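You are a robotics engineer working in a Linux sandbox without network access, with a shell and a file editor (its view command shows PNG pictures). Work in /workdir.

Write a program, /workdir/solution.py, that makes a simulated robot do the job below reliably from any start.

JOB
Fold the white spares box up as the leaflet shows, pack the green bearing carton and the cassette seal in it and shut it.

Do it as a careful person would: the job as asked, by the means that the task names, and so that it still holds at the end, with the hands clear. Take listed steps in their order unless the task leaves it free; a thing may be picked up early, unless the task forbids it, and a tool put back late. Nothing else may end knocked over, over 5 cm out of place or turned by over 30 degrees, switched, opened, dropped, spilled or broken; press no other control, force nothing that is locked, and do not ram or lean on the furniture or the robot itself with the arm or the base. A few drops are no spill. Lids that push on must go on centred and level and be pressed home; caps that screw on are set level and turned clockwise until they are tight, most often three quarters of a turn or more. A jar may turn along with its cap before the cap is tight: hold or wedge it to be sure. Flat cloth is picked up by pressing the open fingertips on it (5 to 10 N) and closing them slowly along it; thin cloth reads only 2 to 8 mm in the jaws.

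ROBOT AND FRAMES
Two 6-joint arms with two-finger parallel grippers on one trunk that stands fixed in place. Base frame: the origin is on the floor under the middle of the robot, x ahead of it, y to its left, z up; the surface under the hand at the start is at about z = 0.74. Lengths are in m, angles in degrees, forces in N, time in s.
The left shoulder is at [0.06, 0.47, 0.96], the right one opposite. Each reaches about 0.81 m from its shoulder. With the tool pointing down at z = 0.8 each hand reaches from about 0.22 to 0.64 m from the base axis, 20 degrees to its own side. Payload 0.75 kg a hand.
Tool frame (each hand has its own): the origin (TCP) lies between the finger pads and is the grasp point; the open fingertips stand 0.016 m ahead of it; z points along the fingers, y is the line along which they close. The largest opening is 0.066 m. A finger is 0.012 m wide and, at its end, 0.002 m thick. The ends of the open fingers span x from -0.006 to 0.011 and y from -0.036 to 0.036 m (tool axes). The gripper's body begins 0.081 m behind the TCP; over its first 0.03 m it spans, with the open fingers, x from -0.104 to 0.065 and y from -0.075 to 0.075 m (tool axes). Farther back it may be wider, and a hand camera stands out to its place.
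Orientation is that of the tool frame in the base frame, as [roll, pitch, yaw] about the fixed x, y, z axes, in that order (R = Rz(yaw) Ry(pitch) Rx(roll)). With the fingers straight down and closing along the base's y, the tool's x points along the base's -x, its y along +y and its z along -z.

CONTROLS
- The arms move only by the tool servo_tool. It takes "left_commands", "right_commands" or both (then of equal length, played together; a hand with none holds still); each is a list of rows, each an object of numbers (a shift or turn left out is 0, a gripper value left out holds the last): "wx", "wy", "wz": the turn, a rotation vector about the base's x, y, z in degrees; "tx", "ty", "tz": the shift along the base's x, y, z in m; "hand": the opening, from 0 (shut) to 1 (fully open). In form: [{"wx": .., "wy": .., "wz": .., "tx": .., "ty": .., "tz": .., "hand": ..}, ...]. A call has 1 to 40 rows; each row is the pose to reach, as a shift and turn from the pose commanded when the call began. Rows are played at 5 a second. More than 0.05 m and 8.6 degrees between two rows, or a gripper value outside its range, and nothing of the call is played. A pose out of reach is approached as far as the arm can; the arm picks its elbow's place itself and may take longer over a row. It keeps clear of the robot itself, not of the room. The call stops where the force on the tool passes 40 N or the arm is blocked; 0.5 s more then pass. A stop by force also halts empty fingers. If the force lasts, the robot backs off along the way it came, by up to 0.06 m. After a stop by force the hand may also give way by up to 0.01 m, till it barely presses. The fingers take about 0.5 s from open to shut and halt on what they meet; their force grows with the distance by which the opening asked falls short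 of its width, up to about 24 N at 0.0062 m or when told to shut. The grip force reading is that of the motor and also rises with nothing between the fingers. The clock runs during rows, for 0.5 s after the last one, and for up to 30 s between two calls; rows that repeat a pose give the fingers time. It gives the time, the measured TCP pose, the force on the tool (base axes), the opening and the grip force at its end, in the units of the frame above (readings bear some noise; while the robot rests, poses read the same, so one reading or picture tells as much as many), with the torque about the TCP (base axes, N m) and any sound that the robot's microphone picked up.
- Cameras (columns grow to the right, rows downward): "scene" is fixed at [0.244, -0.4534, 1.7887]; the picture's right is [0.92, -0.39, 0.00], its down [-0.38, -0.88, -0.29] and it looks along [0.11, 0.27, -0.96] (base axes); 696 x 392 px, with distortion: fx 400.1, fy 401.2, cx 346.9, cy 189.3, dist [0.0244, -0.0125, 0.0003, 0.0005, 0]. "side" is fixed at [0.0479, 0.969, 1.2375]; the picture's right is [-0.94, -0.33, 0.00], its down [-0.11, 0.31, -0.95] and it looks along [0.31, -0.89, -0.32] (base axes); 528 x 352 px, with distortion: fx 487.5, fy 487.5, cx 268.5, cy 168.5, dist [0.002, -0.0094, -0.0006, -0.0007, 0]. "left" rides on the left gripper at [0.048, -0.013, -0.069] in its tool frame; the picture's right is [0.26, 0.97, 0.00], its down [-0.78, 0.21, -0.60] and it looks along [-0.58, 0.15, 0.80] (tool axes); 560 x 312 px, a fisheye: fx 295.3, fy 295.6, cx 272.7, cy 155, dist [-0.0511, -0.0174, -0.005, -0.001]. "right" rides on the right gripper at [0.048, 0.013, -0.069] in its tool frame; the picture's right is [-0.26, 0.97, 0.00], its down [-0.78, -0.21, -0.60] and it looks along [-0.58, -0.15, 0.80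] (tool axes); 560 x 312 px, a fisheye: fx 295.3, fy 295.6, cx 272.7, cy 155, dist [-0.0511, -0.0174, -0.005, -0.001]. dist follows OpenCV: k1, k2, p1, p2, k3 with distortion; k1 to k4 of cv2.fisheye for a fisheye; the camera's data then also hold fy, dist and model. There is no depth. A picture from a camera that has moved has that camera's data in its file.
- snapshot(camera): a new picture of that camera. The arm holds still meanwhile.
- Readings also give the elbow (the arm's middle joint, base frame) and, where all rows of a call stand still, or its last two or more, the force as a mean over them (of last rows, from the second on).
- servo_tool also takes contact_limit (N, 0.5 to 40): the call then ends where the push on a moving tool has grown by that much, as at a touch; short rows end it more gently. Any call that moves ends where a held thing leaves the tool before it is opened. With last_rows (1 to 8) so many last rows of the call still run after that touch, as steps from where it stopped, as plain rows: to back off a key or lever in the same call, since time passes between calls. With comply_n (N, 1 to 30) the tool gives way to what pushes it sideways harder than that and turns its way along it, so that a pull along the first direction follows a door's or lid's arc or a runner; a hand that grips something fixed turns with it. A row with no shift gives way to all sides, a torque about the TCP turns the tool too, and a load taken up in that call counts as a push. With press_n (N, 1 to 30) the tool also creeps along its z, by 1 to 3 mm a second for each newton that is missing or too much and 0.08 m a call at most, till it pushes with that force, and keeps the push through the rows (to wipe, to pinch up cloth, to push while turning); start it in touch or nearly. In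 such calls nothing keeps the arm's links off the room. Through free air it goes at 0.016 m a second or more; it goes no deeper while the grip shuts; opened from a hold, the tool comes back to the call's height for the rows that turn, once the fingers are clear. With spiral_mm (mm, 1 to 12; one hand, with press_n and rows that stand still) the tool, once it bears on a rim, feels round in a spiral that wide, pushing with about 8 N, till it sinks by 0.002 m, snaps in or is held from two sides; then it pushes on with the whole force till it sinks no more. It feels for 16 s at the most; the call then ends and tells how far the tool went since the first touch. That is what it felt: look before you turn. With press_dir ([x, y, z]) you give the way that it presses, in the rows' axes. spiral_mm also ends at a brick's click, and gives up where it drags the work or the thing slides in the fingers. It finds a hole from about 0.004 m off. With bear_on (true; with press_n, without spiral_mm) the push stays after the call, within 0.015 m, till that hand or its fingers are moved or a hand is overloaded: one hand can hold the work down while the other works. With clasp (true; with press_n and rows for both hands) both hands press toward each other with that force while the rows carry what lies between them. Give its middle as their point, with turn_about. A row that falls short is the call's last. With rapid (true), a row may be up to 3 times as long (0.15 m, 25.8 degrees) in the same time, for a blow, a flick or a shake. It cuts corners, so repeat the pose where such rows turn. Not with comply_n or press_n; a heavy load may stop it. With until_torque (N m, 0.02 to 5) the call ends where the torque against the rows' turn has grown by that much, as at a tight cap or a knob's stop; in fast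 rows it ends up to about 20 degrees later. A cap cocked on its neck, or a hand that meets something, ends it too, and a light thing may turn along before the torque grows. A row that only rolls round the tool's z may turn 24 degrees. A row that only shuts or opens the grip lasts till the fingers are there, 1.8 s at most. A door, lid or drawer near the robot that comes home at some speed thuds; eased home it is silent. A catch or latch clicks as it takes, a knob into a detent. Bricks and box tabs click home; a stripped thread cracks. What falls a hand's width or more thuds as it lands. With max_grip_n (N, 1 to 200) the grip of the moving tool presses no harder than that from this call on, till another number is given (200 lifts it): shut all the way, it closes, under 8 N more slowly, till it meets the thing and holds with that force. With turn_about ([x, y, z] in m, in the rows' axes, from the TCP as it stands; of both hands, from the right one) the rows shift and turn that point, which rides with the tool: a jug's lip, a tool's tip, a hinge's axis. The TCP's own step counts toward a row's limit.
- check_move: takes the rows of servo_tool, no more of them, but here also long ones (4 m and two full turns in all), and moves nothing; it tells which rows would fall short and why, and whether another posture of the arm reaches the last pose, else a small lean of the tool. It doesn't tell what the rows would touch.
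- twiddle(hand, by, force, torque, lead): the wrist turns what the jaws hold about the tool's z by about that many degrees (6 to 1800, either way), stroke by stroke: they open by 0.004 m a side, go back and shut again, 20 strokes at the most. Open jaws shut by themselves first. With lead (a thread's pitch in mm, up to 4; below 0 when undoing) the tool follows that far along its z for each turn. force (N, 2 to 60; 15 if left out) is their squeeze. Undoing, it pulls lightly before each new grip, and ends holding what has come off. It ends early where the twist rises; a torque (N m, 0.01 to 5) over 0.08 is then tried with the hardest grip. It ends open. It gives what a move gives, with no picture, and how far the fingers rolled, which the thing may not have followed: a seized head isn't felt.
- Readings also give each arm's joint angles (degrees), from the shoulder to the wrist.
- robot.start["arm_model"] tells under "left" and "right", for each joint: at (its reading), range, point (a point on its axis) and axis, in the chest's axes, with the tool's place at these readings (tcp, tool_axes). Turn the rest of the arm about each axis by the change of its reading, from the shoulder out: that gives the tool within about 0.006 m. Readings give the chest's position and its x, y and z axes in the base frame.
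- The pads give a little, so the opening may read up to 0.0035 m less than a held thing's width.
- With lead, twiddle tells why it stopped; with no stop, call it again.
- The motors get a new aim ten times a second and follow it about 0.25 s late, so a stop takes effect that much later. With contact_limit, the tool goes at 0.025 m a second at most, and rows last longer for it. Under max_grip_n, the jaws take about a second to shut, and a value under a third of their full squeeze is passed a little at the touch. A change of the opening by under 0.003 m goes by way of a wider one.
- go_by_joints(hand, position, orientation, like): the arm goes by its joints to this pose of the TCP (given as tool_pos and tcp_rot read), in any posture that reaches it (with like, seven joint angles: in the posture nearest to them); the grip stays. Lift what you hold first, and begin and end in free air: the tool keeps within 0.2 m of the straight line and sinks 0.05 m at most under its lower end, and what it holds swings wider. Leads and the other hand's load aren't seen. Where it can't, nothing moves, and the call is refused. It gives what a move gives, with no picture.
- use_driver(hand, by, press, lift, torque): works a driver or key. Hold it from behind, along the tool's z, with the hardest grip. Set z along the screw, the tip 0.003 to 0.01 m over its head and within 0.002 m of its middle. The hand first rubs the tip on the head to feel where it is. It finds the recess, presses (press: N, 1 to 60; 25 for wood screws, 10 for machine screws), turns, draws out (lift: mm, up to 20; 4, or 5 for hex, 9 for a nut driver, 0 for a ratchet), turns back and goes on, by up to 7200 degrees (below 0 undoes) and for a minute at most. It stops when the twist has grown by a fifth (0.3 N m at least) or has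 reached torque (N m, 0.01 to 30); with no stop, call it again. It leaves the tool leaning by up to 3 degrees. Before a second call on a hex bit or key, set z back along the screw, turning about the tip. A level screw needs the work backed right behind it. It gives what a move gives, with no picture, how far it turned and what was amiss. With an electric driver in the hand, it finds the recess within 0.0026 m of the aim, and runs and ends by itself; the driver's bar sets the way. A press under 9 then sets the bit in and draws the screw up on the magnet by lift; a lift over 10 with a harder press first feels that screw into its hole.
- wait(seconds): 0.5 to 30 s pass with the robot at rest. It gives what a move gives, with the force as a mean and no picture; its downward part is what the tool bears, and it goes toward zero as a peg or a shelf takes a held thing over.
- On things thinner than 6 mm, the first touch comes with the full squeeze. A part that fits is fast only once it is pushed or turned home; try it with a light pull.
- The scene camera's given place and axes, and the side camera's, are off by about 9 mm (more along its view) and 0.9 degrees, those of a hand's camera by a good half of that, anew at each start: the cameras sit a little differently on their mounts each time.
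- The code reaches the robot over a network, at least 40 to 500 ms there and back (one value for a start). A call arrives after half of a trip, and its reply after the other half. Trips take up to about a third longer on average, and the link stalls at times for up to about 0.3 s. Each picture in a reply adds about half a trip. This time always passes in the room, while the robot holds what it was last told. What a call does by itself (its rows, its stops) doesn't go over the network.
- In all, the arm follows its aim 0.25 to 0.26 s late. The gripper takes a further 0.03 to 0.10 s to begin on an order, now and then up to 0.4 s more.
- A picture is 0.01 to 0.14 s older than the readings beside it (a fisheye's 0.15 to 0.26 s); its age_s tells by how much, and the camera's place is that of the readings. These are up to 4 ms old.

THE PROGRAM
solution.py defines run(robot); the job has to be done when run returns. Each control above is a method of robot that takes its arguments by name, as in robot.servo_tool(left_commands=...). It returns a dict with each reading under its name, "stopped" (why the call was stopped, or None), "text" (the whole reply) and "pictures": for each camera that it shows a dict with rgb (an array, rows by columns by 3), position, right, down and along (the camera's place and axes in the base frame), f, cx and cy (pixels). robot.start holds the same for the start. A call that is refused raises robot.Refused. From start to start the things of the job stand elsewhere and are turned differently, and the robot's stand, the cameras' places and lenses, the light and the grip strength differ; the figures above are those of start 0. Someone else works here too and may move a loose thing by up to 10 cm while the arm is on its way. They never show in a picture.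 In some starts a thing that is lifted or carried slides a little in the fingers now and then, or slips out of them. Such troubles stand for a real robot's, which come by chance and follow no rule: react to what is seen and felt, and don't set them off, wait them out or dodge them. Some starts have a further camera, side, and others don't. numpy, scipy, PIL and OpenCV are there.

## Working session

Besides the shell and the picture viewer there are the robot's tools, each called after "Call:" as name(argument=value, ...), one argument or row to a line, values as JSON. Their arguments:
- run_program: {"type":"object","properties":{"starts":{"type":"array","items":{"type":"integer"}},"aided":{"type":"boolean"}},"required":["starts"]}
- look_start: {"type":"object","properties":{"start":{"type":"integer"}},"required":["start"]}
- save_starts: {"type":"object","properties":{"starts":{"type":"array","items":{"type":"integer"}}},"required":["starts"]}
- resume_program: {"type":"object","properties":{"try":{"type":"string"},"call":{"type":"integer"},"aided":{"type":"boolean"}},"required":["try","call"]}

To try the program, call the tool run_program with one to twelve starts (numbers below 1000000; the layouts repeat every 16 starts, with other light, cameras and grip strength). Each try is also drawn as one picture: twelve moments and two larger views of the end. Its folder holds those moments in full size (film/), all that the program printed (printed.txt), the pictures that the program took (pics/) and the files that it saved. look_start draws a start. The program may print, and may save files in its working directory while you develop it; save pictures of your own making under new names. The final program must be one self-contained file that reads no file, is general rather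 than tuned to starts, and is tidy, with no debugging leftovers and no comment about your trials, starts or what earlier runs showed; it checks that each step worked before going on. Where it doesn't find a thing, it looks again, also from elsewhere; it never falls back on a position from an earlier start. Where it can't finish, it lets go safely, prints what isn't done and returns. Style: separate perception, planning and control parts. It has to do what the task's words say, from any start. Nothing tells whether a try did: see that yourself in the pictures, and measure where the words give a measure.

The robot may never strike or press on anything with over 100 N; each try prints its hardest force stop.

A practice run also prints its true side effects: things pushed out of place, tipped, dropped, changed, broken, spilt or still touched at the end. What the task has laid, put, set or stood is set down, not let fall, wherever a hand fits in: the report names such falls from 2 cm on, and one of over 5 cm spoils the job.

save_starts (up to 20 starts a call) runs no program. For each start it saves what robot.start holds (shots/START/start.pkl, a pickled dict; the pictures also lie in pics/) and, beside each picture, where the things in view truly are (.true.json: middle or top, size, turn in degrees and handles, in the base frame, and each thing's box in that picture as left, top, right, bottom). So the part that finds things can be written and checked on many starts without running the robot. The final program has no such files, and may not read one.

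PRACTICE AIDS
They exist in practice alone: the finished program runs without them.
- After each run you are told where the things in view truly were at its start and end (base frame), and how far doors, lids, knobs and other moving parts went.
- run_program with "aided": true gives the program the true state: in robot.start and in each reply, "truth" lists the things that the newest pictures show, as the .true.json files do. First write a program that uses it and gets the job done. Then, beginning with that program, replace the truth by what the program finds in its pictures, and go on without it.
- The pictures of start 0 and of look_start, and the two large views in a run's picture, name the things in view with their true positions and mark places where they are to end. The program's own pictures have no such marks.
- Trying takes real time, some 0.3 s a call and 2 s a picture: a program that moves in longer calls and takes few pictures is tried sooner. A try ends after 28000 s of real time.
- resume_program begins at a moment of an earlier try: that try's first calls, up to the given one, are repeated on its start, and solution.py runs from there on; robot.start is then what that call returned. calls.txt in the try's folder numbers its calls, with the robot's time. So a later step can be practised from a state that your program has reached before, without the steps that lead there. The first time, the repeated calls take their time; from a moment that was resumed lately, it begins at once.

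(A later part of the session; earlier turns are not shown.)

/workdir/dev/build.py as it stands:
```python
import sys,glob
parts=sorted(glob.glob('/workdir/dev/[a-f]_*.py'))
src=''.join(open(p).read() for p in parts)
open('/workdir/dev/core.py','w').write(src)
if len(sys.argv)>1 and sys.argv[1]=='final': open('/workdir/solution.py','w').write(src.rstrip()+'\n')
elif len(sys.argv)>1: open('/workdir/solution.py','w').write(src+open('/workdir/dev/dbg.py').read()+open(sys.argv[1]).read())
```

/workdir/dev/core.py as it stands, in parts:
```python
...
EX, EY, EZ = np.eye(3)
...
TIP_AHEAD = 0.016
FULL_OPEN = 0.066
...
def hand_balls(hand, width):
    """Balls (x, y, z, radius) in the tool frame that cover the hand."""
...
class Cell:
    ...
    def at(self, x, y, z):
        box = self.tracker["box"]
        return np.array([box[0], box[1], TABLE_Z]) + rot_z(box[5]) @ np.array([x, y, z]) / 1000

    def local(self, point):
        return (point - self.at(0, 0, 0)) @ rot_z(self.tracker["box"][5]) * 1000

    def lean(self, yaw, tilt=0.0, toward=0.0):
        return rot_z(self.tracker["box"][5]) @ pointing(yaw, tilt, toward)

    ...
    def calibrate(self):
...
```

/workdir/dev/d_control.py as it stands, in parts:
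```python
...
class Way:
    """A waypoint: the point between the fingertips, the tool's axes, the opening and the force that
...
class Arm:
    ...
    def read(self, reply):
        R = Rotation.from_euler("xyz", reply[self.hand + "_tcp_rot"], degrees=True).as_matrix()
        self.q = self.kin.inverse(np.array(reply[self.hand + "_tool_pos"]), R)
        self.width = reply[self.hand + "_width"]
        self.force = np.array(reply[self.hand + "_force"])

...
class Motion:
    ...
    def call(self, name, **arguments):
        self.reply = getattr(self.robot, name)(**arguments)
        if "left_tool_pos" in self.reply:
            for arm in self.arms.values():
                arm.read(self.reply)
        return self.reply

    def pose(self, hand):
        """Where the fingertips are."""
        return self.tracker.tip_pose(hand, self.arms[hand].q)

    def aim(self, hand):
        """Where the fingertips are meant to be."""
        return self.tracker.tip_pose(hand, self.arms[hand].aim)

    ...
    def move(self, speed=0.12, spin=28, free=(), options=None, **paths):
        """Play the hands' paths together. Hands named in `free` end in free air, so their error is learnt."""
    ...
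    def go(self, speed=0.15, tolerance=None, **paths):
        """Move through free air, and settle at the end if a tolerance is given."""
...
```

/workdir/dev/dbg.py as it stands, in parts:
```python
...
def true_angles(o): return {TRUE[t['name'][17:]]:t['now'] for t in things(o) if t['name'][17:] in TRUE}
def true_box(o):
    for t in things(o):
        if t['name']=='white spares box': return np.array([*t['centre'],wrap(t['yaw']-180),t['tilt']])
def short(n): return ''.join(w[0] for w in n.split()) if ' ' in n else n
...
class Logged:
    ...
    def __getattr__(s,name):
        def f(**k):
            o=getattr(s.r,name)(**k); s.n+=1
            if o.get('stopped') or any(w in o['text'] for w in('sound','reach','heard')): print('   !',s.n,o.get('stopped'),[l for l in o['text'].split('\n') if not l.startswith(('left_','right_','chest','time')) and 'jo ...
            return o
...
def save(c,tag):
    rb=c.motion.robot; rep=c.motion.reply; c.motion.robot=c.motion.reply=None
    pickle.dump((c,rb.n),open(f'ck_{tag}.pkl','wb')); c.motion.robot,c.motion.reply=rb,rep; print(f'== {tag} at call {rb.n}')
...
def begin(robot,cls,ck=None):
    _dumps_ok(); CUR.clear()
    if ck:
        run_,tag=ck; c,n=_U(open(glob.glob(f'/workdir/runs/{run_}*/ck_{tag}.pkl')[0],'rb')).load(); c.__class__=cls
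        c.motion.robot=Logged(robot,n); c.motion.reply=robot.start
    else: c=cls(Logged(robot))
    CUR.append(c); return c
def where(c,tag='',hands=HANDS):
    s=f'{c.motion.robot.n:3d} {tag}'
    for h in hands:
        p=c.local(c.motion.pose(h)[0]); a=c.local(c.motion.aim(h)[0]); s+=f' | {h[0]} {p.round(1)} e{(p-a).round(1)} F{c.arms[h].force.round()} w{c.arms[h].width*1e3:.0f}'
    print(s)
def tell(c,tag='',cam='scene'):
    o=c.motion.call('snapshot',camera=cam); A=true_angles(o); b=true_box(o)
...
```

View /workdir/start0/pics/000_scene.png

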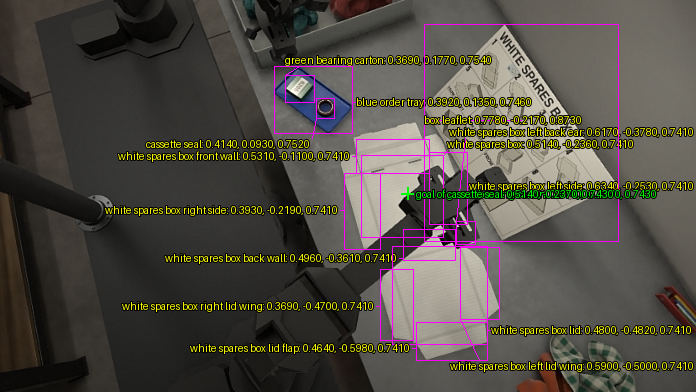

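```bash
cd /workdir; python - <<'E'
import re
s=open('dev/dbg.py').read()
s=s.replace("if o.get('stopped') or any(w in o['text'] for w in('sound','reach','heard')):","if name!='check_move' and (o.get('stopped') or any(w in o['text'] for w in('sound','reach','heard'))):")
s=s.replace("""    print(s)
def tell""","""    A=true_angles(c.motion.reply); b=true_box(c.motion.reply)
    if A: s+=' '+' '.join(f'{short(k)}={v:.0f}' for k,v in A.items() if abs(v)>0.9)+(f' [{b[0]*1e3:.0f} {b[1]*1e3:.0f} {b[2]*1e3:.0f} {b[3]:.0f} {b[4]:.0f}]' if b is not None else '')
    print(s)
def tell""")
open('dev/dbg.py','w').write(s)
E
cat > tmp/x.py <<'E'
def run(robot):
    c=begin(robot,Cell,('008','cal')); m=c.motion; tr=c.tracker
    tell(c)
    Rl=c.lean(-50,35,-55); Rr=c.lean(90,10,0)
    m.go(left=[Way(c.at(-20,40,120),Rl,0.0),Way(c.at(-20,40,20))],right=[Way(c.at(-120,-30,120),Rr,FULL_OPEN),Way(c.at(-120,-30,25))],tolerance=.001); where(c,'go')
    m.move(speed=.04,left=[Way(c.at(-20,40,8)),Way(push=-12*EZ)]); where(c,'touch',['left'])
    # outer finger: inner face tip
    def tipfor(x,z,R): 
        y=R[:,1]*np.sign(R[0,1]); return c.at(x,-30,z)+y*0.033
    for z in(6,3,1,-1,-3):
        m.move(speed=.04,right=[Way(tipfor(-153,z,Rr))]); where(c,f'z{z}',['right'])
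    tell(c,cam='right'); tell(c)
    save(c,'down')
    for x,z in((-148,-1),(-143,-1),(-139,0),(-138,4),(-137,8),(-134,14),(-128,22),(-115,34),(-96,40),(-100,40),(-120,40),(-150,40)):
        m.move(speed=.04,right=[Way(tipfor(x,z,Rr))]); where(c,f'{x},{z}',['right'])
    tell(c)
    m.call('wait',seconds=10); tell(c); tell(c,cam='side')
E
python dev/build.py tmp/x.py
```

```text
(no output)
```

Call:
resume_program(
  try="008_start12",
  call=16,
  aided=true,
)

```text
start 12: the program ran to its end; ended at 67 s after 30 calls; force stops 0; side effects: spares box is still touched; picture: runs/009_start12/film.png
truly, at the start (base frame, m): white spares box middle [0.446, -0.098, 0.741], turned -178.0 degrees; green bearing carton middle [0.545, 0.205, 0.754], turned 103.0 degrees; white spares box inside top [0.446, -0.1, 0.743], turned -178.0 degrees; cassette seal middle [0.45, 0.188, 0.752], turned -80.0 degrees; white spares box right side middle [0.325, -0.102, 0.741], turned to 0.0 degrees (shut 90.0, open 0.0); white spares box right back ear middle [0.329, -0.228, 0.741], turned to 0.0 degrees (shut 90.0, open 0.0); white spares box back wall middle [0.45, -0.225, 0.741], turned to -0.0 degrees (shut 90.0, open 0.0); white spares box inner wall middle [0.441, 0.085, 0.741], turned to 0.0 degrees (shut 90.0, open 0.0); blue order tray middle [0.497, 0.196, 0.746], turned 100.0 degrees; white spares box wall top middle [0.442, 0.057, 0.741], turned to -0.0 degrees (shut 90.0, open 0.0); white spares box front wall middle [0.442, 0.028, 0.741], turned to -0.0 degrees (shut 90.0, open 0.0); white spares box right front ear middle [0.321, 0.025, 0.741], turned to -0.0 degrees (shut 90.0, open 0.0); white spares box left side middle [0.568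, -0.094, 0.741], turned to 0.0 degrees (shut 90.0, open 0.0); white spares box left back ear middle [0.572, -0.221, 0.741], turned to 0.0 degrees (shut 90.0, open 0.0); white spares box right lid wing middle [0.343, -0.353, 0.741], turned to 0.0 degrees (shut 90.0, open 0.0); white spares box lid middle [0.454, -0.346, 0.741], turned to 0.0 degrees (shut 90.0, open 0.0)
truly, at the end (base frame, m): white spares box middle [0.446, -0.098, 0.741], turned -178.0 degrees; green bearing carton middle [0.545, 0.205, 0.754], turned 103.0 degrees; white spares box inside top [0.446, -0.1, 0.743], turned -178.0 degrees; cassette seal middle [0.45, 0.188, 0.752], turned -80.0 degrees; white spares box right side middle [0.325, -0.102, 0.741], turned to 0.0 degrees (shut 90.0, open 0.0); white spares box front wall middle [0.442, 0.029, 0.741], turned to 0.0 degrees (shut 90.0, open 0.0); white spares box right back ear middle [0.329, -0.228, 0.741], turned to 0.0 degrees (shut 90.0, open 0.0); white spares box wall top middle [0.441, 0.057, 0.742], turned to -0.0 degrees (shut 90.0, open 0.0); white spares box right front ear middle [0.321, 0.026, 0.742], turned to 0.0 degrees (shut 90.0, open 0.0); white spares box inner wall middle [0.441, 0.085, 0.742], turned to -0.0 degrees (shut 90.0, open 0.0); white spares box left side middle [0.568, -0.094, 0.741], turned to 0.0 degrees (shut 90.0, open 0.0); white spares box back wall middle [0.45, -0.225, 0.741], turned to 0.0 degrees (shut 90.0, open 0.0); white spares box left front ear middle [0.564, 0.033, 0.742], turned to 0.0 degrees (shut 90.0, open 0.0); white spares box left back ear middle [0.572, -0.22, 0.741], turned to 0.0 degrees (shut 90.0, open 0.0); white spares box right lid wing middle [0.342, -0.353, 0.741],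 turned to 0.0 degrees (shut 90.0, open 0.0); white spares box lid middle [0.454, -0.346, 0.742], turned to -0.0 degrees (shut 90.0, open 0.0)
truly, parts that move: white spares box right side turns from 90 (shut) to 0 (open) degrees: 0 at the start, 0 to 0 on the way, 0 at the end; white spares box right back ear turns from 90 (shut) to 0 (open) degrees: 0 at the start, 0 to 0 on the way, 0 at the end; white spares box back wall turns from 90 (shut) to 0 (open) degrees: -0 at the start, -0 to -0 on the way, 0 at the end; white spares box inner wall turns from 90 (shut) to 0 (open) degrees: 0 at the start, 0 to 0 on the way, -0 at the end; white spares box wall top turns from 90 (shut) to 0 (open) degrees: -0 at the start, -0 to -0 on the way, -0 at the end; white spares box front wall turns from 90 (shut) to 0 (open) degrees: -0 at the start, -0 to -0 on the way, 0 at the end; white spares box right front ear turns from 90 (shut) to 0 (open) degrees: -0 at the start, -0 to -0 on the way, 0 at the end; white spares box left side turns from 90 (shut) to 0 (open) degrees: 0 at the start, 0 to 0 on the way, 0 at the end
 m and 0.0 degrees)']
 33 -139,0 | r [-119.8  -29.4    1.5] e[0. 0. 0.] F[-9. -8.  5.] w66  [446 -98 741 2 0]
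   ! 34 None ['right hand out of reach, approached as far as the arm can: row 1 (row 1: the arm would meet the other arm; short by 0.01 m and 1.0 degrees)']
 34 -138,4 | r [-119.8  -29.3    1.4] e[0. 0. 0.] F[-10.  -8.   5.] w66  [446 -98 741 2 0]
   ! 35 None ['right hand out of reach, approached as far as the arm can: row 1 (row 1: the arm would meet the other arm; short by 0.016 m and 1.0 degrees)']
 35 -137,8 | r [-119.7  -29.3    1.4] e[0. 0. 0.] F[-10.  -7.   6.] w66  [446 -98 741 2 0]
   ! 36 None ['right hand out of reach, approached as far as the arm can: row 1 (row 1: the arm would meet the other arm; short by 0.015 m and 1.0 degrees)']
 36 -134,14 | r [-119.7  -29.2    1.4] e[0. 0. 0.] F[-9. -8.  4.] w66  [446 -98 741 2 0]
   ! 37 None ['right hand out of reach, approached as far as the arm can: row 1 (row 1: the arm would meet the other arm; short by 0.016 m and 1.0 degrees)']
 37 -128,22 | r [-119.7  -29.2    1.3] e[0. 0. 0.] F[-11.  -8.   4.] w66  [446 -98 741 2 0]
   ! 38 None ['right hand out of reach, approached as far as the arm can: row 1 (row 1: the arm would meet the other arm; short by 0.016 m and 1.0 degrees)']
 38 -115,34 | r [-119.7  -29.2    1.3] e[0. 0. 0.] F[-10.  -7.   5.] w66  [446 -98 741 2 0]
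   ! 39 None ['right hand out of reach, approached as far as the arm can: row 1 (row 1: the arm would meet the other arm; short by 0.016 m and 1.0 degrees)']
 39 -96,40 | r [-119.7  -29.1    1.3] e[0. 0. 0.] F[-9. -6.  4.] w66  [446 -98 741 2 0]
   ! 40 None ['right hand out of reach, approached as far as the arm can: row 1 (row 1: the arm would meet the other arm; short by 0.016 m and 1.0 degrees)']
 40 -100,40 | r [-119.7  -29.1    1.2] e[0. 0. 0.] F[-10.  -8.   6.] w66  [446 -98 741 2 0]
   ! 41 None ['right hand out of reach, approached as far as the arm can: row 1 (row 1: the arm would meet the other arm; short by 0.018 m and 1.0 degrees)']
 41 -120,40 | r [-119.7  -29.1    1.2] e[0. 0. 0.] F[-10.  -7.   5.] w66  [446 -98 741 2 0]
   ! 42 None ['right hand out of reach, approached as far as the arm can: row 1 (row 1: the arm would meet the other arm; short by 0.012 m and 1.0 degrees)']
 42 -150,40 | r [-119.8  -29.     1.2] e[0. 0. 0.] F[-10.  -7.   3.] w66  [446 -98 741 2 0]
 43  TRUE {} [ 0.446 -0.098  0.741  2.     0.   ]
 45  TRUE {} [ 0.446 -0.098  0.741  2.     0.   ]
 46  TRUE {} [ 0.446 -0.098  0.741  2.     0.   ]
```

```bash
cd /workdir; cut -c1-220 runs/009_start12/printed.txt | head -24; ls runs/009_start12/pics
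```

```text
 17  TRUE {} [ 0.446 -0.098  0.741  2.     0.   ]
 22 go | l [-20.6  38.5  22.1] e[-0.6 -1.5  2.1] F[-6.  9.  3.] w0 | r [-121.   -30.1   23.5] e[-1.  -0.1 -1.5] F[-0.  0.  2.] w66  [446 -98 741 2 0]
 23 touch | l [-21.6  37.1   9.8] e[-1.6 -2.9  1.8] F[ 1. -2. 15.] w0  [446 -98 741 2 0]
 24 z6 | r [-120.9  -30.4   11.5] e[-0.4 -0.4 -0.3] F[2. 2. 3.] w66  [446 -98 741 2 0]
 25 z3 | r [-121.6  -31.     7.3] e[-1.1 -1.  -1.4] F[-0. -1.  2.] w66  [446 -98 741 2 0]
 26 z1 | r [-121.7  -31.2    5. ] e[-1.2 -1.2 -1.7] F[ 0. -0.  3.] w66  [446 -98 741 2 0]
 27 z-1 | r [-121.5  -31.4    2.9] e[-1.  -1.4 -1.8] F[0. 0. 4.] w66  [446 -98 741 2 0]
 28 z-3 | r [-121.4  -31.     1.3] e[-0.9 -1.  -1.4] F[0. 0. 3.] w66  [446 -98 741 2 0]
 29  TRUE {} [ 0.446 -0.098  0.741  2.     0.   ]
 30  TRUE {} [ 0.446 -0.098  0.741  2.     0.   ]
== down at call 30
 31 -148,-1 | r [-119.6  -30.2    2. ] e[-4.1 -0.2 -2.7] F[-8. -8.  2.] w66  [446 -98 741 2 0]
 32 -143,-1 | r [-119.8  -29.5    1.5] e[-9.3  0.5 -3.2] F[-10.  -8.   4.] w66  [446 -98 741 2 0]
   ! 33 None ['right hand out of reach, approached as far as the arm can: row 1 (row 1: the arm would meet the other arm; short by 0.004 m and 0.0 degrees)']
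 33 -139,0 | r [-119.8  -29.4    1.5] e[0. 0. 0.] F[-9. -8.  5.] w66  [446 -98 741 2 0]
   ! 34 None ['right hand out of reach, approached as far as the arm can: row 1 (row 1: the arm would meet the other arm; short by 0.01 m and 1.0 degrees)']
 34 -138,4 | r [-119.8  -29.3    1.4] e[0. 0. 0.] F[-10.  -8.   5.] w66  [446 -98 741 2 0]
   ! 35 None ['right hand out of reach, approached as far as the arm can: row 1 (row 1: the arm would meet the other arm; short by 0.016 m and 1.0 degrees)']
 35 -137,8 | r [-119.7  -29.3    1.4] e[0. 0. 0.] F[-10.  -7.   6.] w66  [446 -98 741 2 0]
   ! 36 None ['right hand out of reach, approached as far as the arm can: row 1 (row 1: the arm would meet the other arm; short by 0.015 m and 1.0 degrees)']
 36 -134,14 | r [-119.7  -29.2    1.4] e[0. 0. 0.] F[-9. -8.  4.] w66  [446 -98 741 2 0]
   ! 37 None ['right hand out of reach, approached as far as the arm can: row 1 (row 1: the arm would meet the other arm; short by 0.016 m and 1.0 degrees)']
 37 -128,22 | r [-119.7  -29.2    1.3] e[0. 0. 0.] F[-11.  -8.   4.] w66  [446 -98 741 2 0]
   ! 38 None ['right hand out of reach, approached as far as the arm can: row 1 (row 1: the arm would meet the other arm; short by 0.016 m and 1.0 degrees)']
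022_scene.json
022_scene.png
036_right.json
036_right.png
037_scene.json
037_scene.png
051_scene.json
051_scene.png
054_scene.json
054_scene.png
055_side.json
055_side.png
```

View /workdir/runs/009_start12/film.png

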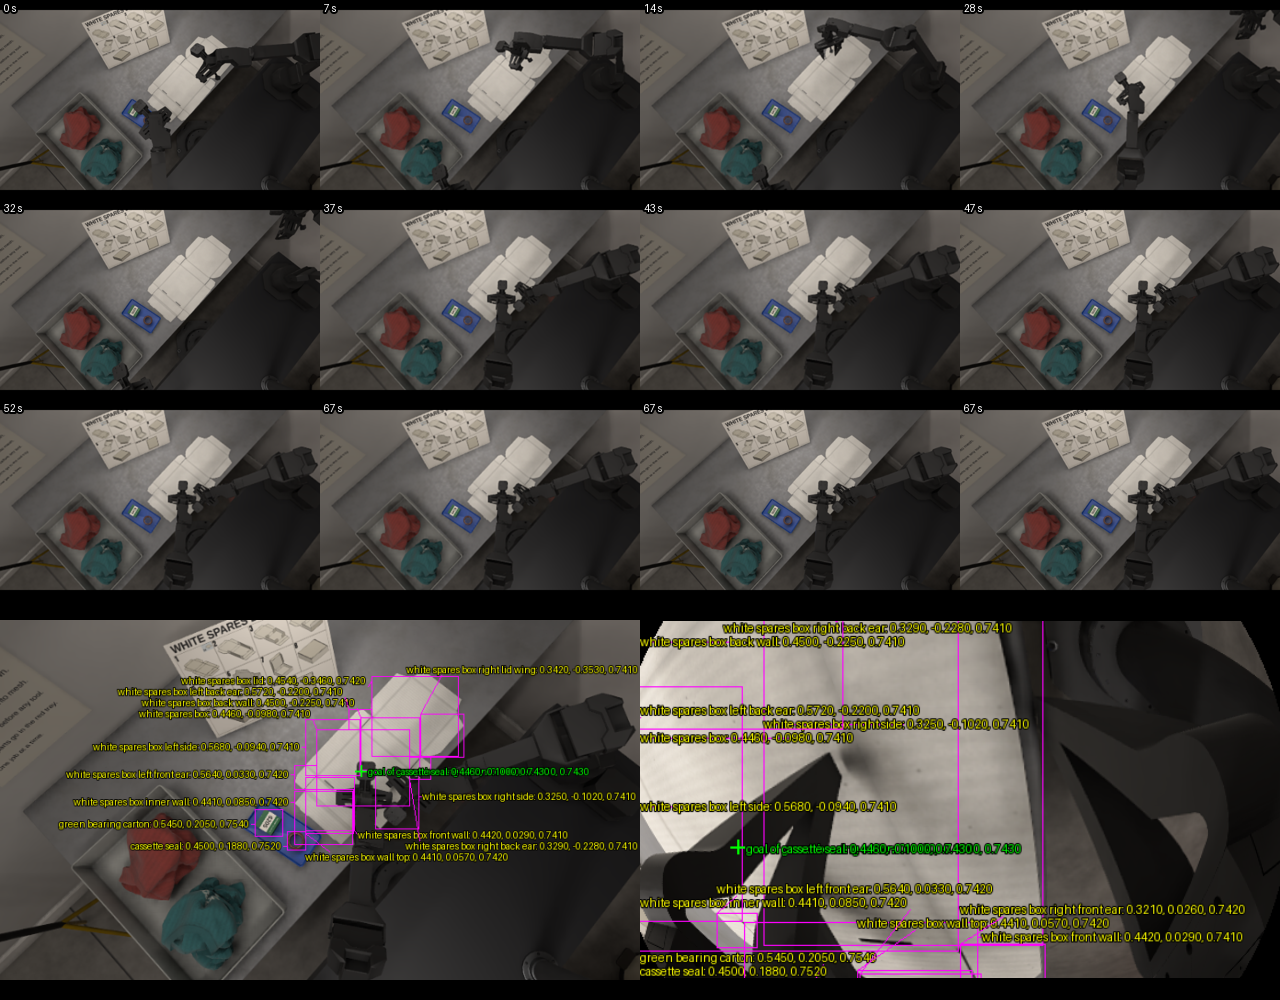

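```bash
cd /workdir; cat > tmp/x.py <<'E'
def run(robot):
    c=begin(robot,Cell,('008','cal')); m=c.motion; tr=c.tracker
    tell(c)
    Rl=c.lean(-50,35,-55); Rr=c.lean(-90,10,0)
    m.go(right=[Way(c.at(-120,-150,150),c.lean(0))])
    m.go(left=[Way(c.at(20,70,120),Rl,0.0),Way(c.at(20,70,20))],right=[Way(c.at(-120,-70,120),Rr,FULL_OPEN),Way(c.at(-120,-70,25))],tolerance=.001); where(c,'go')
    m.move(speed=.04,left=[Way(c.at(20,70,8)),Way(push=-12*EZ)]); where(c,'touch',['left'])
    def tipfor(x,z,R): 
        y=R[:,1]*np.sign(R[0,1]); return c.at(x,-70,z)+y*0.033
    for z in(6,2):
        m.move(speed=.04,right=[Way(tipfor(-156,z,Rr))]); where(c,f'z{z}',['right'])
    tell(c,cam='right'); tell(c)
    save(c,'down')
    for x,z in((-150,1),(-146,1),(-143,2),(-141,5),(-140,8),(-138,14),(-130,24),(-115,34),(-96,40),(-85,40),(-120,40),(-150,40)):
        m.move(speed=.04,right=[Way(tipfor(x,z,Rr))]); where(c,f'{x},{z}',['right'])
    tell(c)
    m.call('wait',seconds=10); tell(c); tell(c,cam='side')
E
python dev/build.py tmp/x.py
```

```text
(no output)
```

Call:
resume_program(
  try="008_start12",
  call=16,
  aided=true,
)

```text
start 12: the program ran to its end; ended at 70 s after 28 calls; force stops 0; side effects: spares box is still touched; picture: runs/010_start12/film.png
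truly, at the start (base frame, m): white spares box middle [0.446, -0.098, 0.741], turned -178.0 degrees; green bearing carton middle [0.545, 0.205, 0.754], turned 103.0 degrees; white spares box inside top [0.446, -0.1, 0.743], turned -178.0 degrees; cassette seal middle [0.45, 0.188, 0.752], turned -80.0 degrees; white spares box right side middle [0.325, -0.102, 0.741], turned to 0.0 degrees (shut 90.0, open 0.0); white spares box right back ear middle [0.329, -0.228, 0.741], turned to 0.0 degrees (shut 90.0, open 0.0); white spares box back wall middle [0.45, -0.225, 0.741], turned to -0.0 degrees (shut 90.0, open 0.0); white spares box inner wall middle [0.441, 0.085, 0.741], turned to 0.0 degrees (shut 90.0, open 0.0); blue order tray middle [0.497, 0.196, 0.746], turned 100.0 degrees; white spares box wall top middle [0.442, 0.057, 0.741], turned to -0.0 degrees (shut 90.0, open 0.0); white spares box front wall middle [0.442, 0.028, 0.741], turned to -0.0 degrees (shut 90.0, open 0.0); white spares box right front ear middle [0.321, 0.025, 0.741], turned to -0.0 degrees (shut 90.0, open 0.0); white spares box left side middle [0.568, -0.094, 0.741], turned to 0.0 degrees (shut 90.0, open 0.0); white spares box left back ear middle [0.572, -0.221, 0.741], turned to 0.0 degrees (shut 90.0, open 0.0); white spares box right lid wing middle [0.343, -0.353, 0.741], turned to 0.0 degrees (shut 90.0, open 0.0); white spares box lid middle [0.454, -0.346, 0.741], turned to 0.0 degrees (shut 90.0, open 0.0)
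truly, at the end (base frame, m): white spares box middle [0.446, -0.098, 0.741], turned -178.0 degrees; green bearing carton middle [0.545, 0.205, 0.754], turned 103.0 degrees; white spares box inside top [0.446, -0.1, 0.743], turned -178.0 degrees; cassette seal middle [0.45, 0.188, 0.752], turned -80.0 degrees; white spares box front wall middle [0.442, 0.029, 0.741], turned to 0.0 degrees (shut 90.0, open 0.0); white spares box right back ear middle [0.329, -0.228, 0.742], turned to 0.0 degrees (shut 90.0, open 0.0); white spares box wall top middle [0.441, 0.057, 0.742], turned to -0.0 degrees (shut 90.0, open 0.0); white spares box right side middle [0.325, -0.102, 0.741], turned to 0.0 degrees (shut 90.0, open 0.0); white spares box inner wall middle [0.44, 0.085, 0.742], turned to -0.0 degrees (shut 90.0, open 0.0); white spares box left front ear middle [0.564, 0.033, 0.741], turned to 0.0 degrees (shut 90.0, open 0.0); white spares box left side middle [0.568, -0.094, 0.741], turned to 0.0 degrees (shut 90.0, open 0.0); white spares box right front ear middle [0.321, 0.026, 0.742], turned to 0.0 degrees (shut 90.0, open 0.0); white spares box back wall middle [0.45, -0.225, 0.741], turned to 0.0 degrees (shut 90.0, open 0.0); white spares box right lid wing middle [0.343, -0.353, 0.742], turned to -0.0 degrees (shut 90.0, open 0.0); white spares box lid middle [0.454, -0.346, 0.742], turned to -0.0 degrees (shut 90.0, open 0.0); white spares box left back ear middle [0.572, -0.22, 0.742], turned to 0.0 degrees (shut 90.0, open 0.0)
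truly, parts that move: white spares box right side turns from 90 (shut) to 0 (open) degrees: 0 at the start, 0 to 0 on the way, 0 at the end; white spares box right back ear turns from 90 (shut) to 0 (open) degrees: 0 at the start, 0 to 0 on the way, 0 at the end; white spares box back wall turns from 90 (shut) to 0 (open) degrees: -0 at the start, -0 to -0 on the way, 0 at the end; white spares box inner wall turns from 90 (shut) to 0 (open) degrees: 0 at the start, 0 to 0 on the way, -0 at the end; white spares box wall top turns from 90 (shut) to 0 (open) degrees: -0 at the start, -0 to -0 on the way, -0 at the end; white spares box front wall turns from 90 (shut) to 0 (open) degrees: -0 at the start, -0 to -0 on the way, 0 at the end; white spares box right front ear turns from 90 (shut) to 0 (open) degrees: -0 at the start, -0 to -0 on the way, 0 at the end; white spares box left side turns from 90 (shut) to 0 (open) degrees: 0 at the start, 0 to 0 on the way, 0 at the end
 17  TRUE {} [ 0.446 -0.098  0.741  2.     0.   ]
 23 go | l [18.8 66.7 22.2] e[-1.2 -3.3  2.2] F[ 1. -2.  3.] w0 | r [-119.9  -70.    24.9] e[ 0.1 -0.  -0.1] F[1. 1. 3.] w66  [446 -98 741 2 0]
 24 touch | l [18.8 68.3  9.7] e[-1.2 -1.7  1.7] F[ 5. -7. 16.] w0  [446 -98 741 2 0]
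 25 z6 | r [-124.2  -69.9   11.8] e[-0.7  0.1  0.1] F[2. 2. 3.] w66  [446 -98 741 2 0]
 26 z2 | r [-125.1  -70.8    7.4] e[-1.6 -0.8 -0.3] F[1. 1. 3.] w66  [446 -98 741 2 0]
 27  TRUE {} [ 0.446 -0.098  0.741  2.     0.   ]
 28  TRUE {} [ 0.446 -0.098  0.741  2.     0.   ]
== down at call 28
 29 -150,1 | r [-118.5  -70.     6.7] e[-1.  0.  0.] F[-4. -5.  3.] w66  [446 -98 741 2 0]
 30 -146,1 | r [-113.7  -70.2    7.6] e[-0.2 -0.2  0.9] F[-4. -5.  2.] w66  [446 -98 741 2 0]
 31 -143,2 | r [-112.1  -69.7    7.5] e[-1.6  0.3 -0.3] F[-6. -6.  2.] w66  [446 -98 741 2 0]
 32 -141,5 | r [-110.2  -69.5    9.8] e[-1.7  0.5 -1. ] F[-1. -1. -6.] w66  [446 -98 741 2 0]
 33 -140,8 | r [-108.4  -69.8   12.9] e[-0.9  0.2 -0.8] F[-1. -1. -5.] w66  [446 -98 741 2 0]
 34 -138,14 | r [-105.9  -69.1   19.1] e[-0.4  0.9 -0.6] F[-1. -1. -6.] w66  [446 -98 741 2 0]
 35 -130,24 | r [-98.  -69.7  28.7] e[-0.5  0.3 -1.1] F[-0. -1. -5.] w66  [446 -98 741 2 0]
 36 -115,34 | r [-83.2 -70.6  38.6] e[-0.7 -0.6 -1.1] F[-1. -1. -4.] w66  [446 -98 741 2 0]
 37 -96,40 | r [-64.2 -69.2  45.4] e[-0.7  0.8 -0.3] F[-6. -6.  1.] w66  [446 -98 741 2 0]
 38 -85,40 | r [-52.8 -69.8  44.8] e[-0.3  0.2 -0.9] F[-6. -6.  1.] w66  [446 -98 741 2 0]
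 39 -120,40 | r [-88.1 -71.7  45.1] e[-0.6 -1.7 -0.7] F[ 6.  6. -3.] w66  [446 -98 741 2 0]
 40 -150,40 | r [-117.8  -71.    45.2] e[-0.3 -1.  -0.6] F[ 7.  6. -4.] w66  [446 -98 741 2 0]
 41  TRUE {} [ 0.446 -0.098  0.741  2.     0.   ]
 43  TRUE {} [ 0.446 -0.098  0.741  2.     0.   ]
 44  TRUE {} [ 0.446 -0.098  0.741  2.     0.   ]
```

```bash
cd /workdir; cat dev/tools.py; ls runs/010_start12/pics; python - <<'E'
import cv2,glob,numpy as np
a=cv2.imread('runs/009_start12/pics/036_right.png'); b=cv2.imread(sorted(glob.glob('runs/010_start12/pics/*right.png'))[-1]); s=cv2.imread('runs/009_start12/pics/055_side.png')
def g(i): return (255*(i/255.)**0.6).astype(np.uint8)
cv2.imwrite('tmp/a.png',np.vstack([cv2.resize(g(i),None,fx=2,fy=2,interpolation=cv2.INTER_CUBIC) for i in(a,b)]))
E
```

```text
import json,glob,os,pickle,sys
import numpy as np,cv2
sys.path.insert(0,'/workdir/dev')
from base import *
def rundir(n): return glob.glob(f'/workdir/runs/{int(n):03d}_*')[0]
def loadcam(path):
    d=json.load(open(path[:-4]+'.json')); d['rgb']=cv2.imread(path)[...,::-1].copy(); return Cam(d)
def pics(n,cam='*'): return sorted(glob.glob(rundir(n)+f'/pics/*_{cam}.png'))
def montage(ims,cols,out,scale=1,labels=None):
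    ims=[cv2.imread(i) if isinstance(i,str) else i for i in ims]
    ims=[cv2.resize(i,None,fx=scale,fy=scale,interpolation=cv2.INTER_CUBIC if scale>1 else cv2.INTER_AREA) for i in ims]
    H=max(i.shape[0] for i in ims); W=max(i.shape[1] for i in ims); rows=-(-len(ims)//cols)
    M=np.zeros((rows*H,cols*W,3),np.uint8)
    for k,i in enumerate(ims):
        y,x=k//cols*H,k%cols*W; M[y:y+i.shape[0],x:x+i.shape[1]]=i
        if labels: cv2.putText(M,str(labels[k]),(x+4,y+16),0,0.5,(0,255,255),1)
    cv2.imwrite(out,M)
if __name__=='__main__':
    n=sys.argv[1]; cam=sys.argv[2]; cols=int(sys.argv[3]); sc=float(sys.argv[4]); P=pics(n,cam)
    if len(sys.argv)>5: P=eval('P['+sys.argv[5]+']')
    montage(P,cols,'/workdir/tmp/a.png',sc,[os.path.basename(p)[:-4] for p in P])
023_scene.json
023_scene.png
035_right.json
035_right.png
036_scene.json
036_scene.png
051_scene.json
051_scene.png
054_scene.json
054_scene.png
055_side.json
055_side.png
```

View /workdir/tmp/a.png

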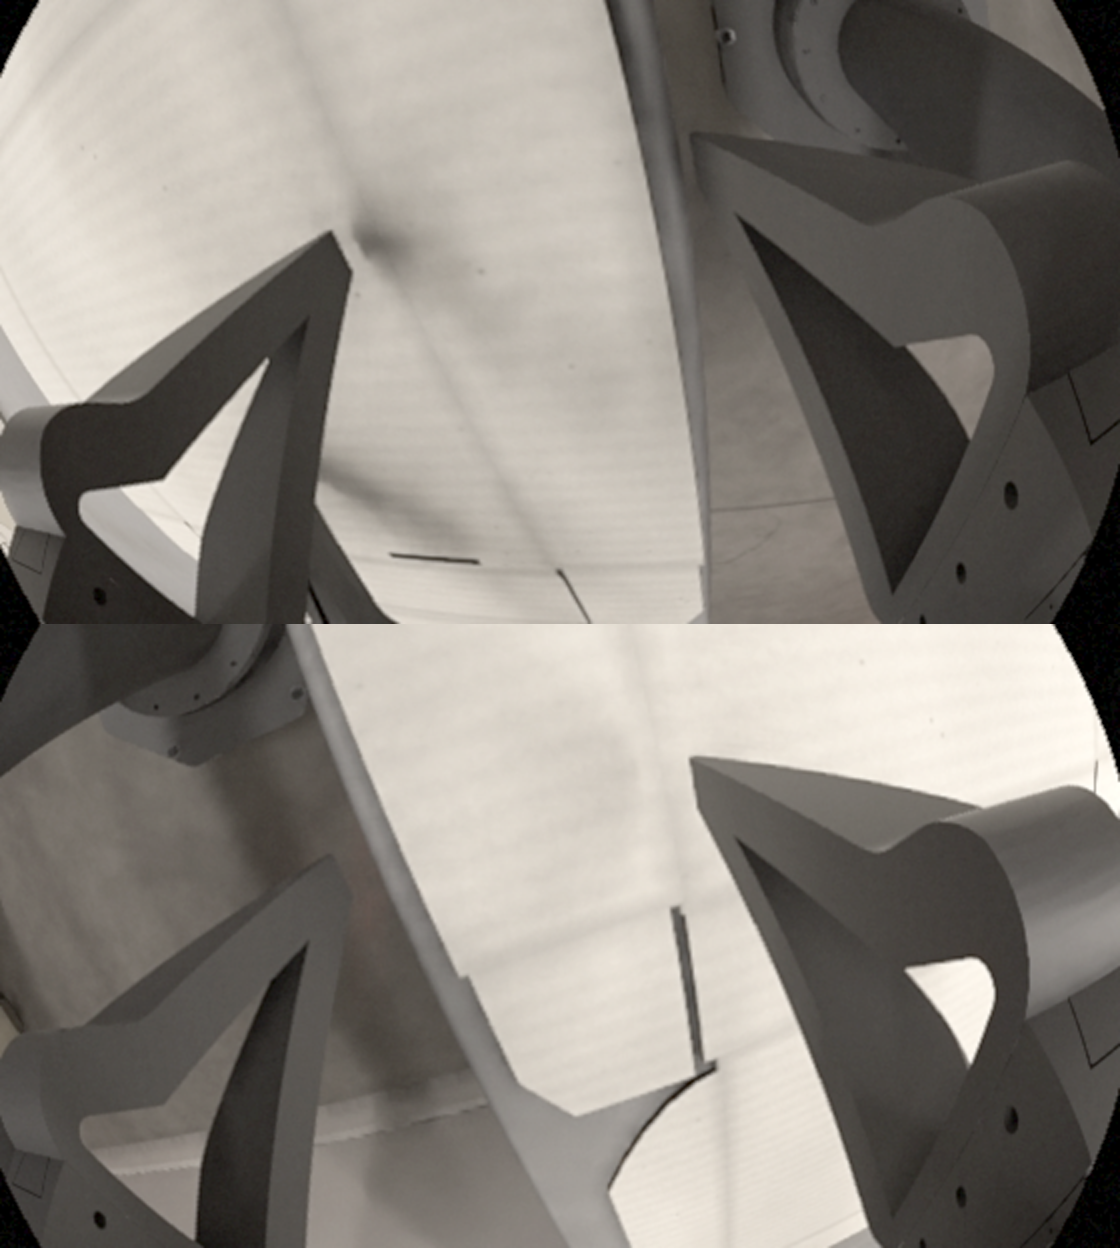

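```bash
cd /workdir; cat >> dev/dbg.py <<'E'
def gap(c,L,R,wl=0.,wr=FULL_OPEN):
    B=[]
    for h,(tip,Rm),w in(('left',L,wl),('right',R,wr)):
        b=hand_balls(h,w); B.append(np.c_[tip+(b[:,:3]-[0,0,TIP_AHEAD])@Rm.T,b[:,3]])
    return (np.linalg.norm(B[0][:,None,:3]-B[1][None,:,:3],axis=2)-B[0][:,None,3]-B[1][None,:,3]).min()
E
cat > tmp/x.py <<'E'
def run(robot):
    c=begin(robot,Cell); c.calibrate(); m=c.motion; tr=c.tracker; save(c,'cal')
    tell(c); print(tr['box'])
    Rl=c.lean(-70,30,-70); Rr=c.lean(90,10,180); Y=-60
    def tipfor(x,z,R): 
        y=R[:,1]*np.sign(R[0,1]); return c.at(x,Y,z)-y*0.033
    m.go(left=[Way(c.at(-40,70,120),Rl,0.0),Way(c.at(-40,70,20))],right=[Way(tipfor(158,120,Rr),Rr,FULL_OPEN),Way(tipfor(158,20,Rr))],tolerance=.001); where(c,'go')
    print('gap',gap(c,m.pose('left'),m.pose('right')),gap(c,m.pose('left'),(tipfor(90,40,Rr),Rr)))
    m.move(speed=.04,left=[Way(c.at(-40,70,6)),Way(push=-12*EZ)]); where(c,'touch',['left'])
    for z in(6,2,-2,-6):
        m.move(speed=.04,right=[Way(tipfor(158,z,Rr))]); where(c,f'z{z}',['right'])
    z0=c.local(m.pose('right')[0])[2]-5.7; print('z0',z0)
    tell(c,cam='right'); tell(c)
    save(c,'down')
    for x,z in((152,-2),(148,-2),(144,-2),(141,-1),(140,2),(140,5),(139,8),(137,14),(130,24),(115,34),(96,40),(85,40),(120,40),(150,40)):
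        m.move(speed=.04,right=[Way(tipfor(x,z+z0,Rr))]); where(c,f'{x},{z}',['right'])
    tell(c)
    m.call('wait',seconds=10); tell(c)
E
python dev/build.py tmp/x.py
```

```text
(no output)
```

Call:
run_program(
  starts=[7],
  aided=true,
)

```text
start 7: the program ran to its end; ended at 83 s after 46 calls; force stops 0; side effects: spares box is still touched; picture: runs/011_start7/film.png
truly, at the start (base frame, m): white spares box middle [0.389, -0.094, 0.741], turned 180.0 degrees; green bearing carton middle [0.58, 0.174, 0.754], turned 51.0 degrees; white spares box inside top [0.389, -0.096, 0.743], turned 180.0 degrees; cassette seal middle [0.509, 0.238, 0.752], turned -132.0 degrees; teal t-shirt middle [0.423, 0.552, 0.794], its own corners (two of the hem, then the upper outer ends) [[0.483, 0.559, 0.746], [0.472, 0.585, 0.745], [0.504, 0.553, 0.758], [0.461, 0.648, 0.783]], the middle of its top edge [0.403, 0.602, 0.848], 10% lying open; white spares box right side middle [0.267, -0.093, 0.741], turned to 0.0 degrees (shut 90.0, open 0.0); white spares box right back ear middle [0.267, -0.219, 0.741], turned to 0.0 degrees (shut 90.0, open 0.0); white spares box back wall middle [0.388, -0.221, 0.741], turned to -0.0 degrees (shut 90.0, open 0.0); white spares box right front ear middle [0.269, 0.034, 0.741], turned to -0.0 degrees (shut 90.0, open 0.0); white spares box front wall middle [0.39, 0.033, 0.741], turned to -0.0 degrees (shut 90.0, open 0.0); white spares box left side middle [0.511, -0.095, 0.741], turned to 0.0 degrees (shut 90.0, open 0.0); white spares box left back ear middle [0.51, -0.221, 0.741], turned to 0.0 degrees (shut 90.0, open 0.0); white spares box right lid wing middle [0.275, -0.345, 0.741], turned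 to 0.0 degrees (shut 90.0, open 0.0); white spares box lid middle [0.387, -0.342, 0.741], turned to 0.0 degrees (shut 90.0, open 0.0); grey laundry tote middle [0.53, 0.54, 0.782], turned 180.0 degrees; white spares box wall top middle [0.39, 0.061, 0.741], turned to -0.0 degrees (shut 90.0, open 0.0)
truly, at the end (base frame, m): white spares box middle [0.389, -0.097, 0.741], turned 179.0 degrees; green bearing carton middle [0.58, 0.174, 0.754], turned 51.0 degrees; white spares box inside top [0.389, -0.099, 0.743], turned 179.0 degrees; cassette seal middle [0.509, 0.238, 0.752], turned -132.0 degrees; white spares box front wall middle [0.392, 0.03, 0.741], turned to 0.0 degrees (shut 90.0, open 0.0); white spares box left side middle [0.511, -0.1, 0.742], turned to 1.1 degrees (shut 90.0, open 0.0); white spares box wall top middle [0.393, 0.058, 0.742], turned to -0.0 degrees (shut 90.0, open 0.0); white spares box left back ear middle [0.508, -0.226, 0.742], turned to 0.0 degrees (shut 90.0, open 0.0); white spares box right front ear middle [0.27, 0.033, 0.742], turned to 0.0 degrees (shut 90.0, open 0.0); white spares box right side middle [0.267, -0.094, 0.741], turned to 0.0 degrees (shut 90.0, open 0.0); white spares box inner wall middle [0.393, 0.086, 0.742], turned to -0.0 degrees (shut 90.0, open 0.0); white spares box back wall middle [0.386, -0.224, 0.741], turned to 0.0 degrees (shut 90.0, open 0.0); white spares box left front ear middle [0.513, 0.028, 0.742], turned to 0.0 degrees (shut 90.0, open 0.0); white spares box left lid wing middle [0.495, -0.351, 0.742], turned to 0.0 degrees (shut 90.0, open 0.0); white spares box right back ear middle [0.265, -0.221, 0.742], turned to 0.0 degrees (shut 90.0, open 0.0); box leaflet middle [0.746, -0.161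, 0.873], turned -89.0 degrees
truly, parts that move: white spares box right side turns from 90 (shut) to 0 (open) degrees: 0 at the start, 0 to 0 on the way, 0 at the end; white spares box right back ear turns from 90 (shut) to 0 (open) degrees: 0 at the start, 0 to 0 on the way, 0 at the end; white spares box back wall turns from 90 (shut) to 0 (open) degrees: -0 at the start, -0 to -0 on the way, 0 at the end; white spares box right front ear turns from 90 (shut) to 0 (open) degrees: -0 at the start, -0 to -0 on the way, 0 at the end; white spares box front wall turns from 90 (shut) to 0 (open) degrees: -0 at the start, -0 to -0 on the way, 0 at the end; white spares box left side turns from 90 (shut) to 0 (open) degrees: 0 at the start, 0 to 2.9 on the way, 1.1 at the end; white spares box left back ear turns from 90 (shut) to 0 (open) degrees: 0 at the start, 0 to 0 on the way, 0 at the end; white spares box right lid wing turns from 90 (shut) to 0 (open) degrees: 0 at the start, 0 to 0 on the way, 0 at the end
== cal at call 16
 17  TRUE {} [ 0.389 -0.094  0.741  0.     0.   ]
[ 0.3891 -0.0962  0.7413  0.0113  0.0113 -0.3705]
 22 go | l [-41.1  69.   19.2] e[-1.1 -1.  -0.8] F[ 1. -2.  2.] w0 | r [126.  -59.6  29.9] e[0.5 0.4 4.2] F[ 9.  5. -5.] w66  [389 -94 741 0 0]
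gap 0.10253887668569975 0.0488039600952328
 23 touch | l [-39.8  69.3   7.7] e[ 0.2 -0.7  1.7] F[-3.  3. 17.] w0  [390 -96 741 -1 0]
 24 z6 | r [123.  -60.1   8.7] e[-2.5 -0.1 -3. ] F[-3. -1.  3.] w66  [390 -96 741 -1 0]
 25 z2 | r [123.2 -60.    7. ] e[-2.3  0.  -0.7] F[-6. -5.  6.] w66  [390 -96 741 -1 0]
 26 z-2 | r [123.5 -59.8   6.8] e[-2.   0.2  3. ] F[-11.  -8.  11.] w65  [390 -96 741 -1 0]
 27 z-6 | r [123.7 -59.7   6.8] e[-1.8  0.3  7. ] F[-12.  -8.  14.] w65  [390 -96 741 -1 0]
z0 1.0706407232928088
 28  TRUE {} [ 0.39  -0.096  0.741 -1.     0.   ]
 29  TRUE {} [ 0.39  -0.096  0.741 -1.     0.   ]
== down at call 29
 30 152,-2 | r [121.9 -60.2   7. ] e[ 2.4 -0.2  2.2] F[17.  9. -2.] w66  [390 -96 741 -1 0]
 31 148,-2 | r [119.1 -61.    6.7] e[ 3.6 -1.   1.9] F[17. 10. -3.] w66  [390 -96 741 -1 0]
 32 144,-2 | r [115.4 -61.7   6.9] e[ 3.9 -1.7  2.1] F[16.  9. -3.] w66  [390 -96 741 -1 0]
 33 141,-1 | r [112.9 -62.1   6.8] e[ 4.4 -2.1  1. ] F[17. 10. -3.] w66  [390 -96 741 -1 0]
 34 140,2 | r [112.1 -62.5   7.6] e[ 4.6 -2.5 -1.2] F[18. 10. -6.] w66  [390 -96 741 -1 0]
 35 140,5 | r [111.  -63.9   9.7] e[ 3.5 -3.9 -2.1] F[17.  8. -7.] w66 far=3 [389 -97 741 -1 0]
 36 139,8 | r [105.5 -59.8  13.1] e[-1.   0.2 -1.7] F[13.  8. -4.] w66 far=1 [389 -97 741 -1 0]
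 37 137,14 | r [104.1 -59.3  19.4] e[-0.4  0.7 -1.4] F[14.  8. -4.] w66 far=1 [389 -97 741 -1 0]
 38 130,24 | r [ 96.5 -59.7  29.4] e[-1.   0.3 -1.4] F[15. 10. -4.] w66 far=1 [389 -97 741 -1 0]
 39 115,34 | r [ 81.9 -59.4  38.9] e[-0.6  0.6 -1.9] F[13. 10. -4.] w66 far=1 [389 -97 741 -1 0]
 40 96,40 | r [ 62.7 -58.9  44.9] e[-0.8  1.1 -1.9] F[12.  8. -4.] w66 far=1 [389 -97 741 -1 0]
 41 85,40 | r [ 53.4 -59.   43.9] e[ 0.9  1.  -2.9] F[11.  8. -4.] w66 far=1 [389 -97 741 -1 0]
 42 120,40 | r [ 88.4 -60.2  45.6] e[ 0.9 -0.2 -1.2] F[-11.  -8.   0.] w66 far=1 [389 -97 741 -1 0]
 43 150,40 | r [118.1 -60.5  46.3] e[ 0.6 -0.5 -0.5] F[-14.  -8.   2.] w66 far=1 [389 -97 741 -1 0]
 44  TRUE {'far': 1.1} [ 0.389 -0.097  0.741 -1.     0.   ]
 46  TRUE {'far': 1.1} [ 0.389 -0.097  0.741 -1.     0.   ]
```

```bash
cd /workdir; cat > tmp/x.py <<'E'
def run(robot):
    c=begin(robot,Cell,('011','cal')); m=c.motion; tr=c.tracker
    tell(c); Y=-20
    def pose(xi,z,phi,w):
        R=c.lean(90,phi,0); y=R[:,1]*np.sign(R[0,1]); return c.at(xi,Y,z)+y*w/2,R
    m.go(right=[Way(*pose(85,100,-2.5,.066),FULL_OPEN),Way(*pose(85,15,-2.5,.066))],tolerance=.001); where(c,'go',['right'])
    m.move(speed=.04,right=[Way(*pose(85,2,-2.5,.066)),Way(push=-12*EZ)]); where(c,'touch',['right'])
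    tell(c,cam='right'); tell(c)
    m.move(speed=.04,options=dict(max_grip_n=7),right=[Way(width=0.)]+[Way()]*4); where(c,'pinch',['right']); print(m.reply['right_grasp_force'])
    save(c,'down')
    for phi in(0,3,6,10,15,20,30,40):
        w=c.arms['right'].width
        m.move(speed=.04,spin=15,right=[Way(*pose(85+(.066-w)*500*0+2,2,phi,w))]); where(c,f'{phi}',['right'])
    tell(c,cam='right'); tell(c)
    m.move(speed=.04,options=dict(max_grip_n=200),right=[Way(width=FULL_OPEN),Way(),Way(push=0*EZ)]); where(c,'open',['right'])
    m.move(speed=.04,right=[Way(m.aim('right')[0]-m.aim('right')[1][:,2]*.06)]); where(c,'up',['right'])
    m.call('wait',seconds=10); tell(c)
E
python dev/build.py tmp/x.py
```

```text
(no output)
```

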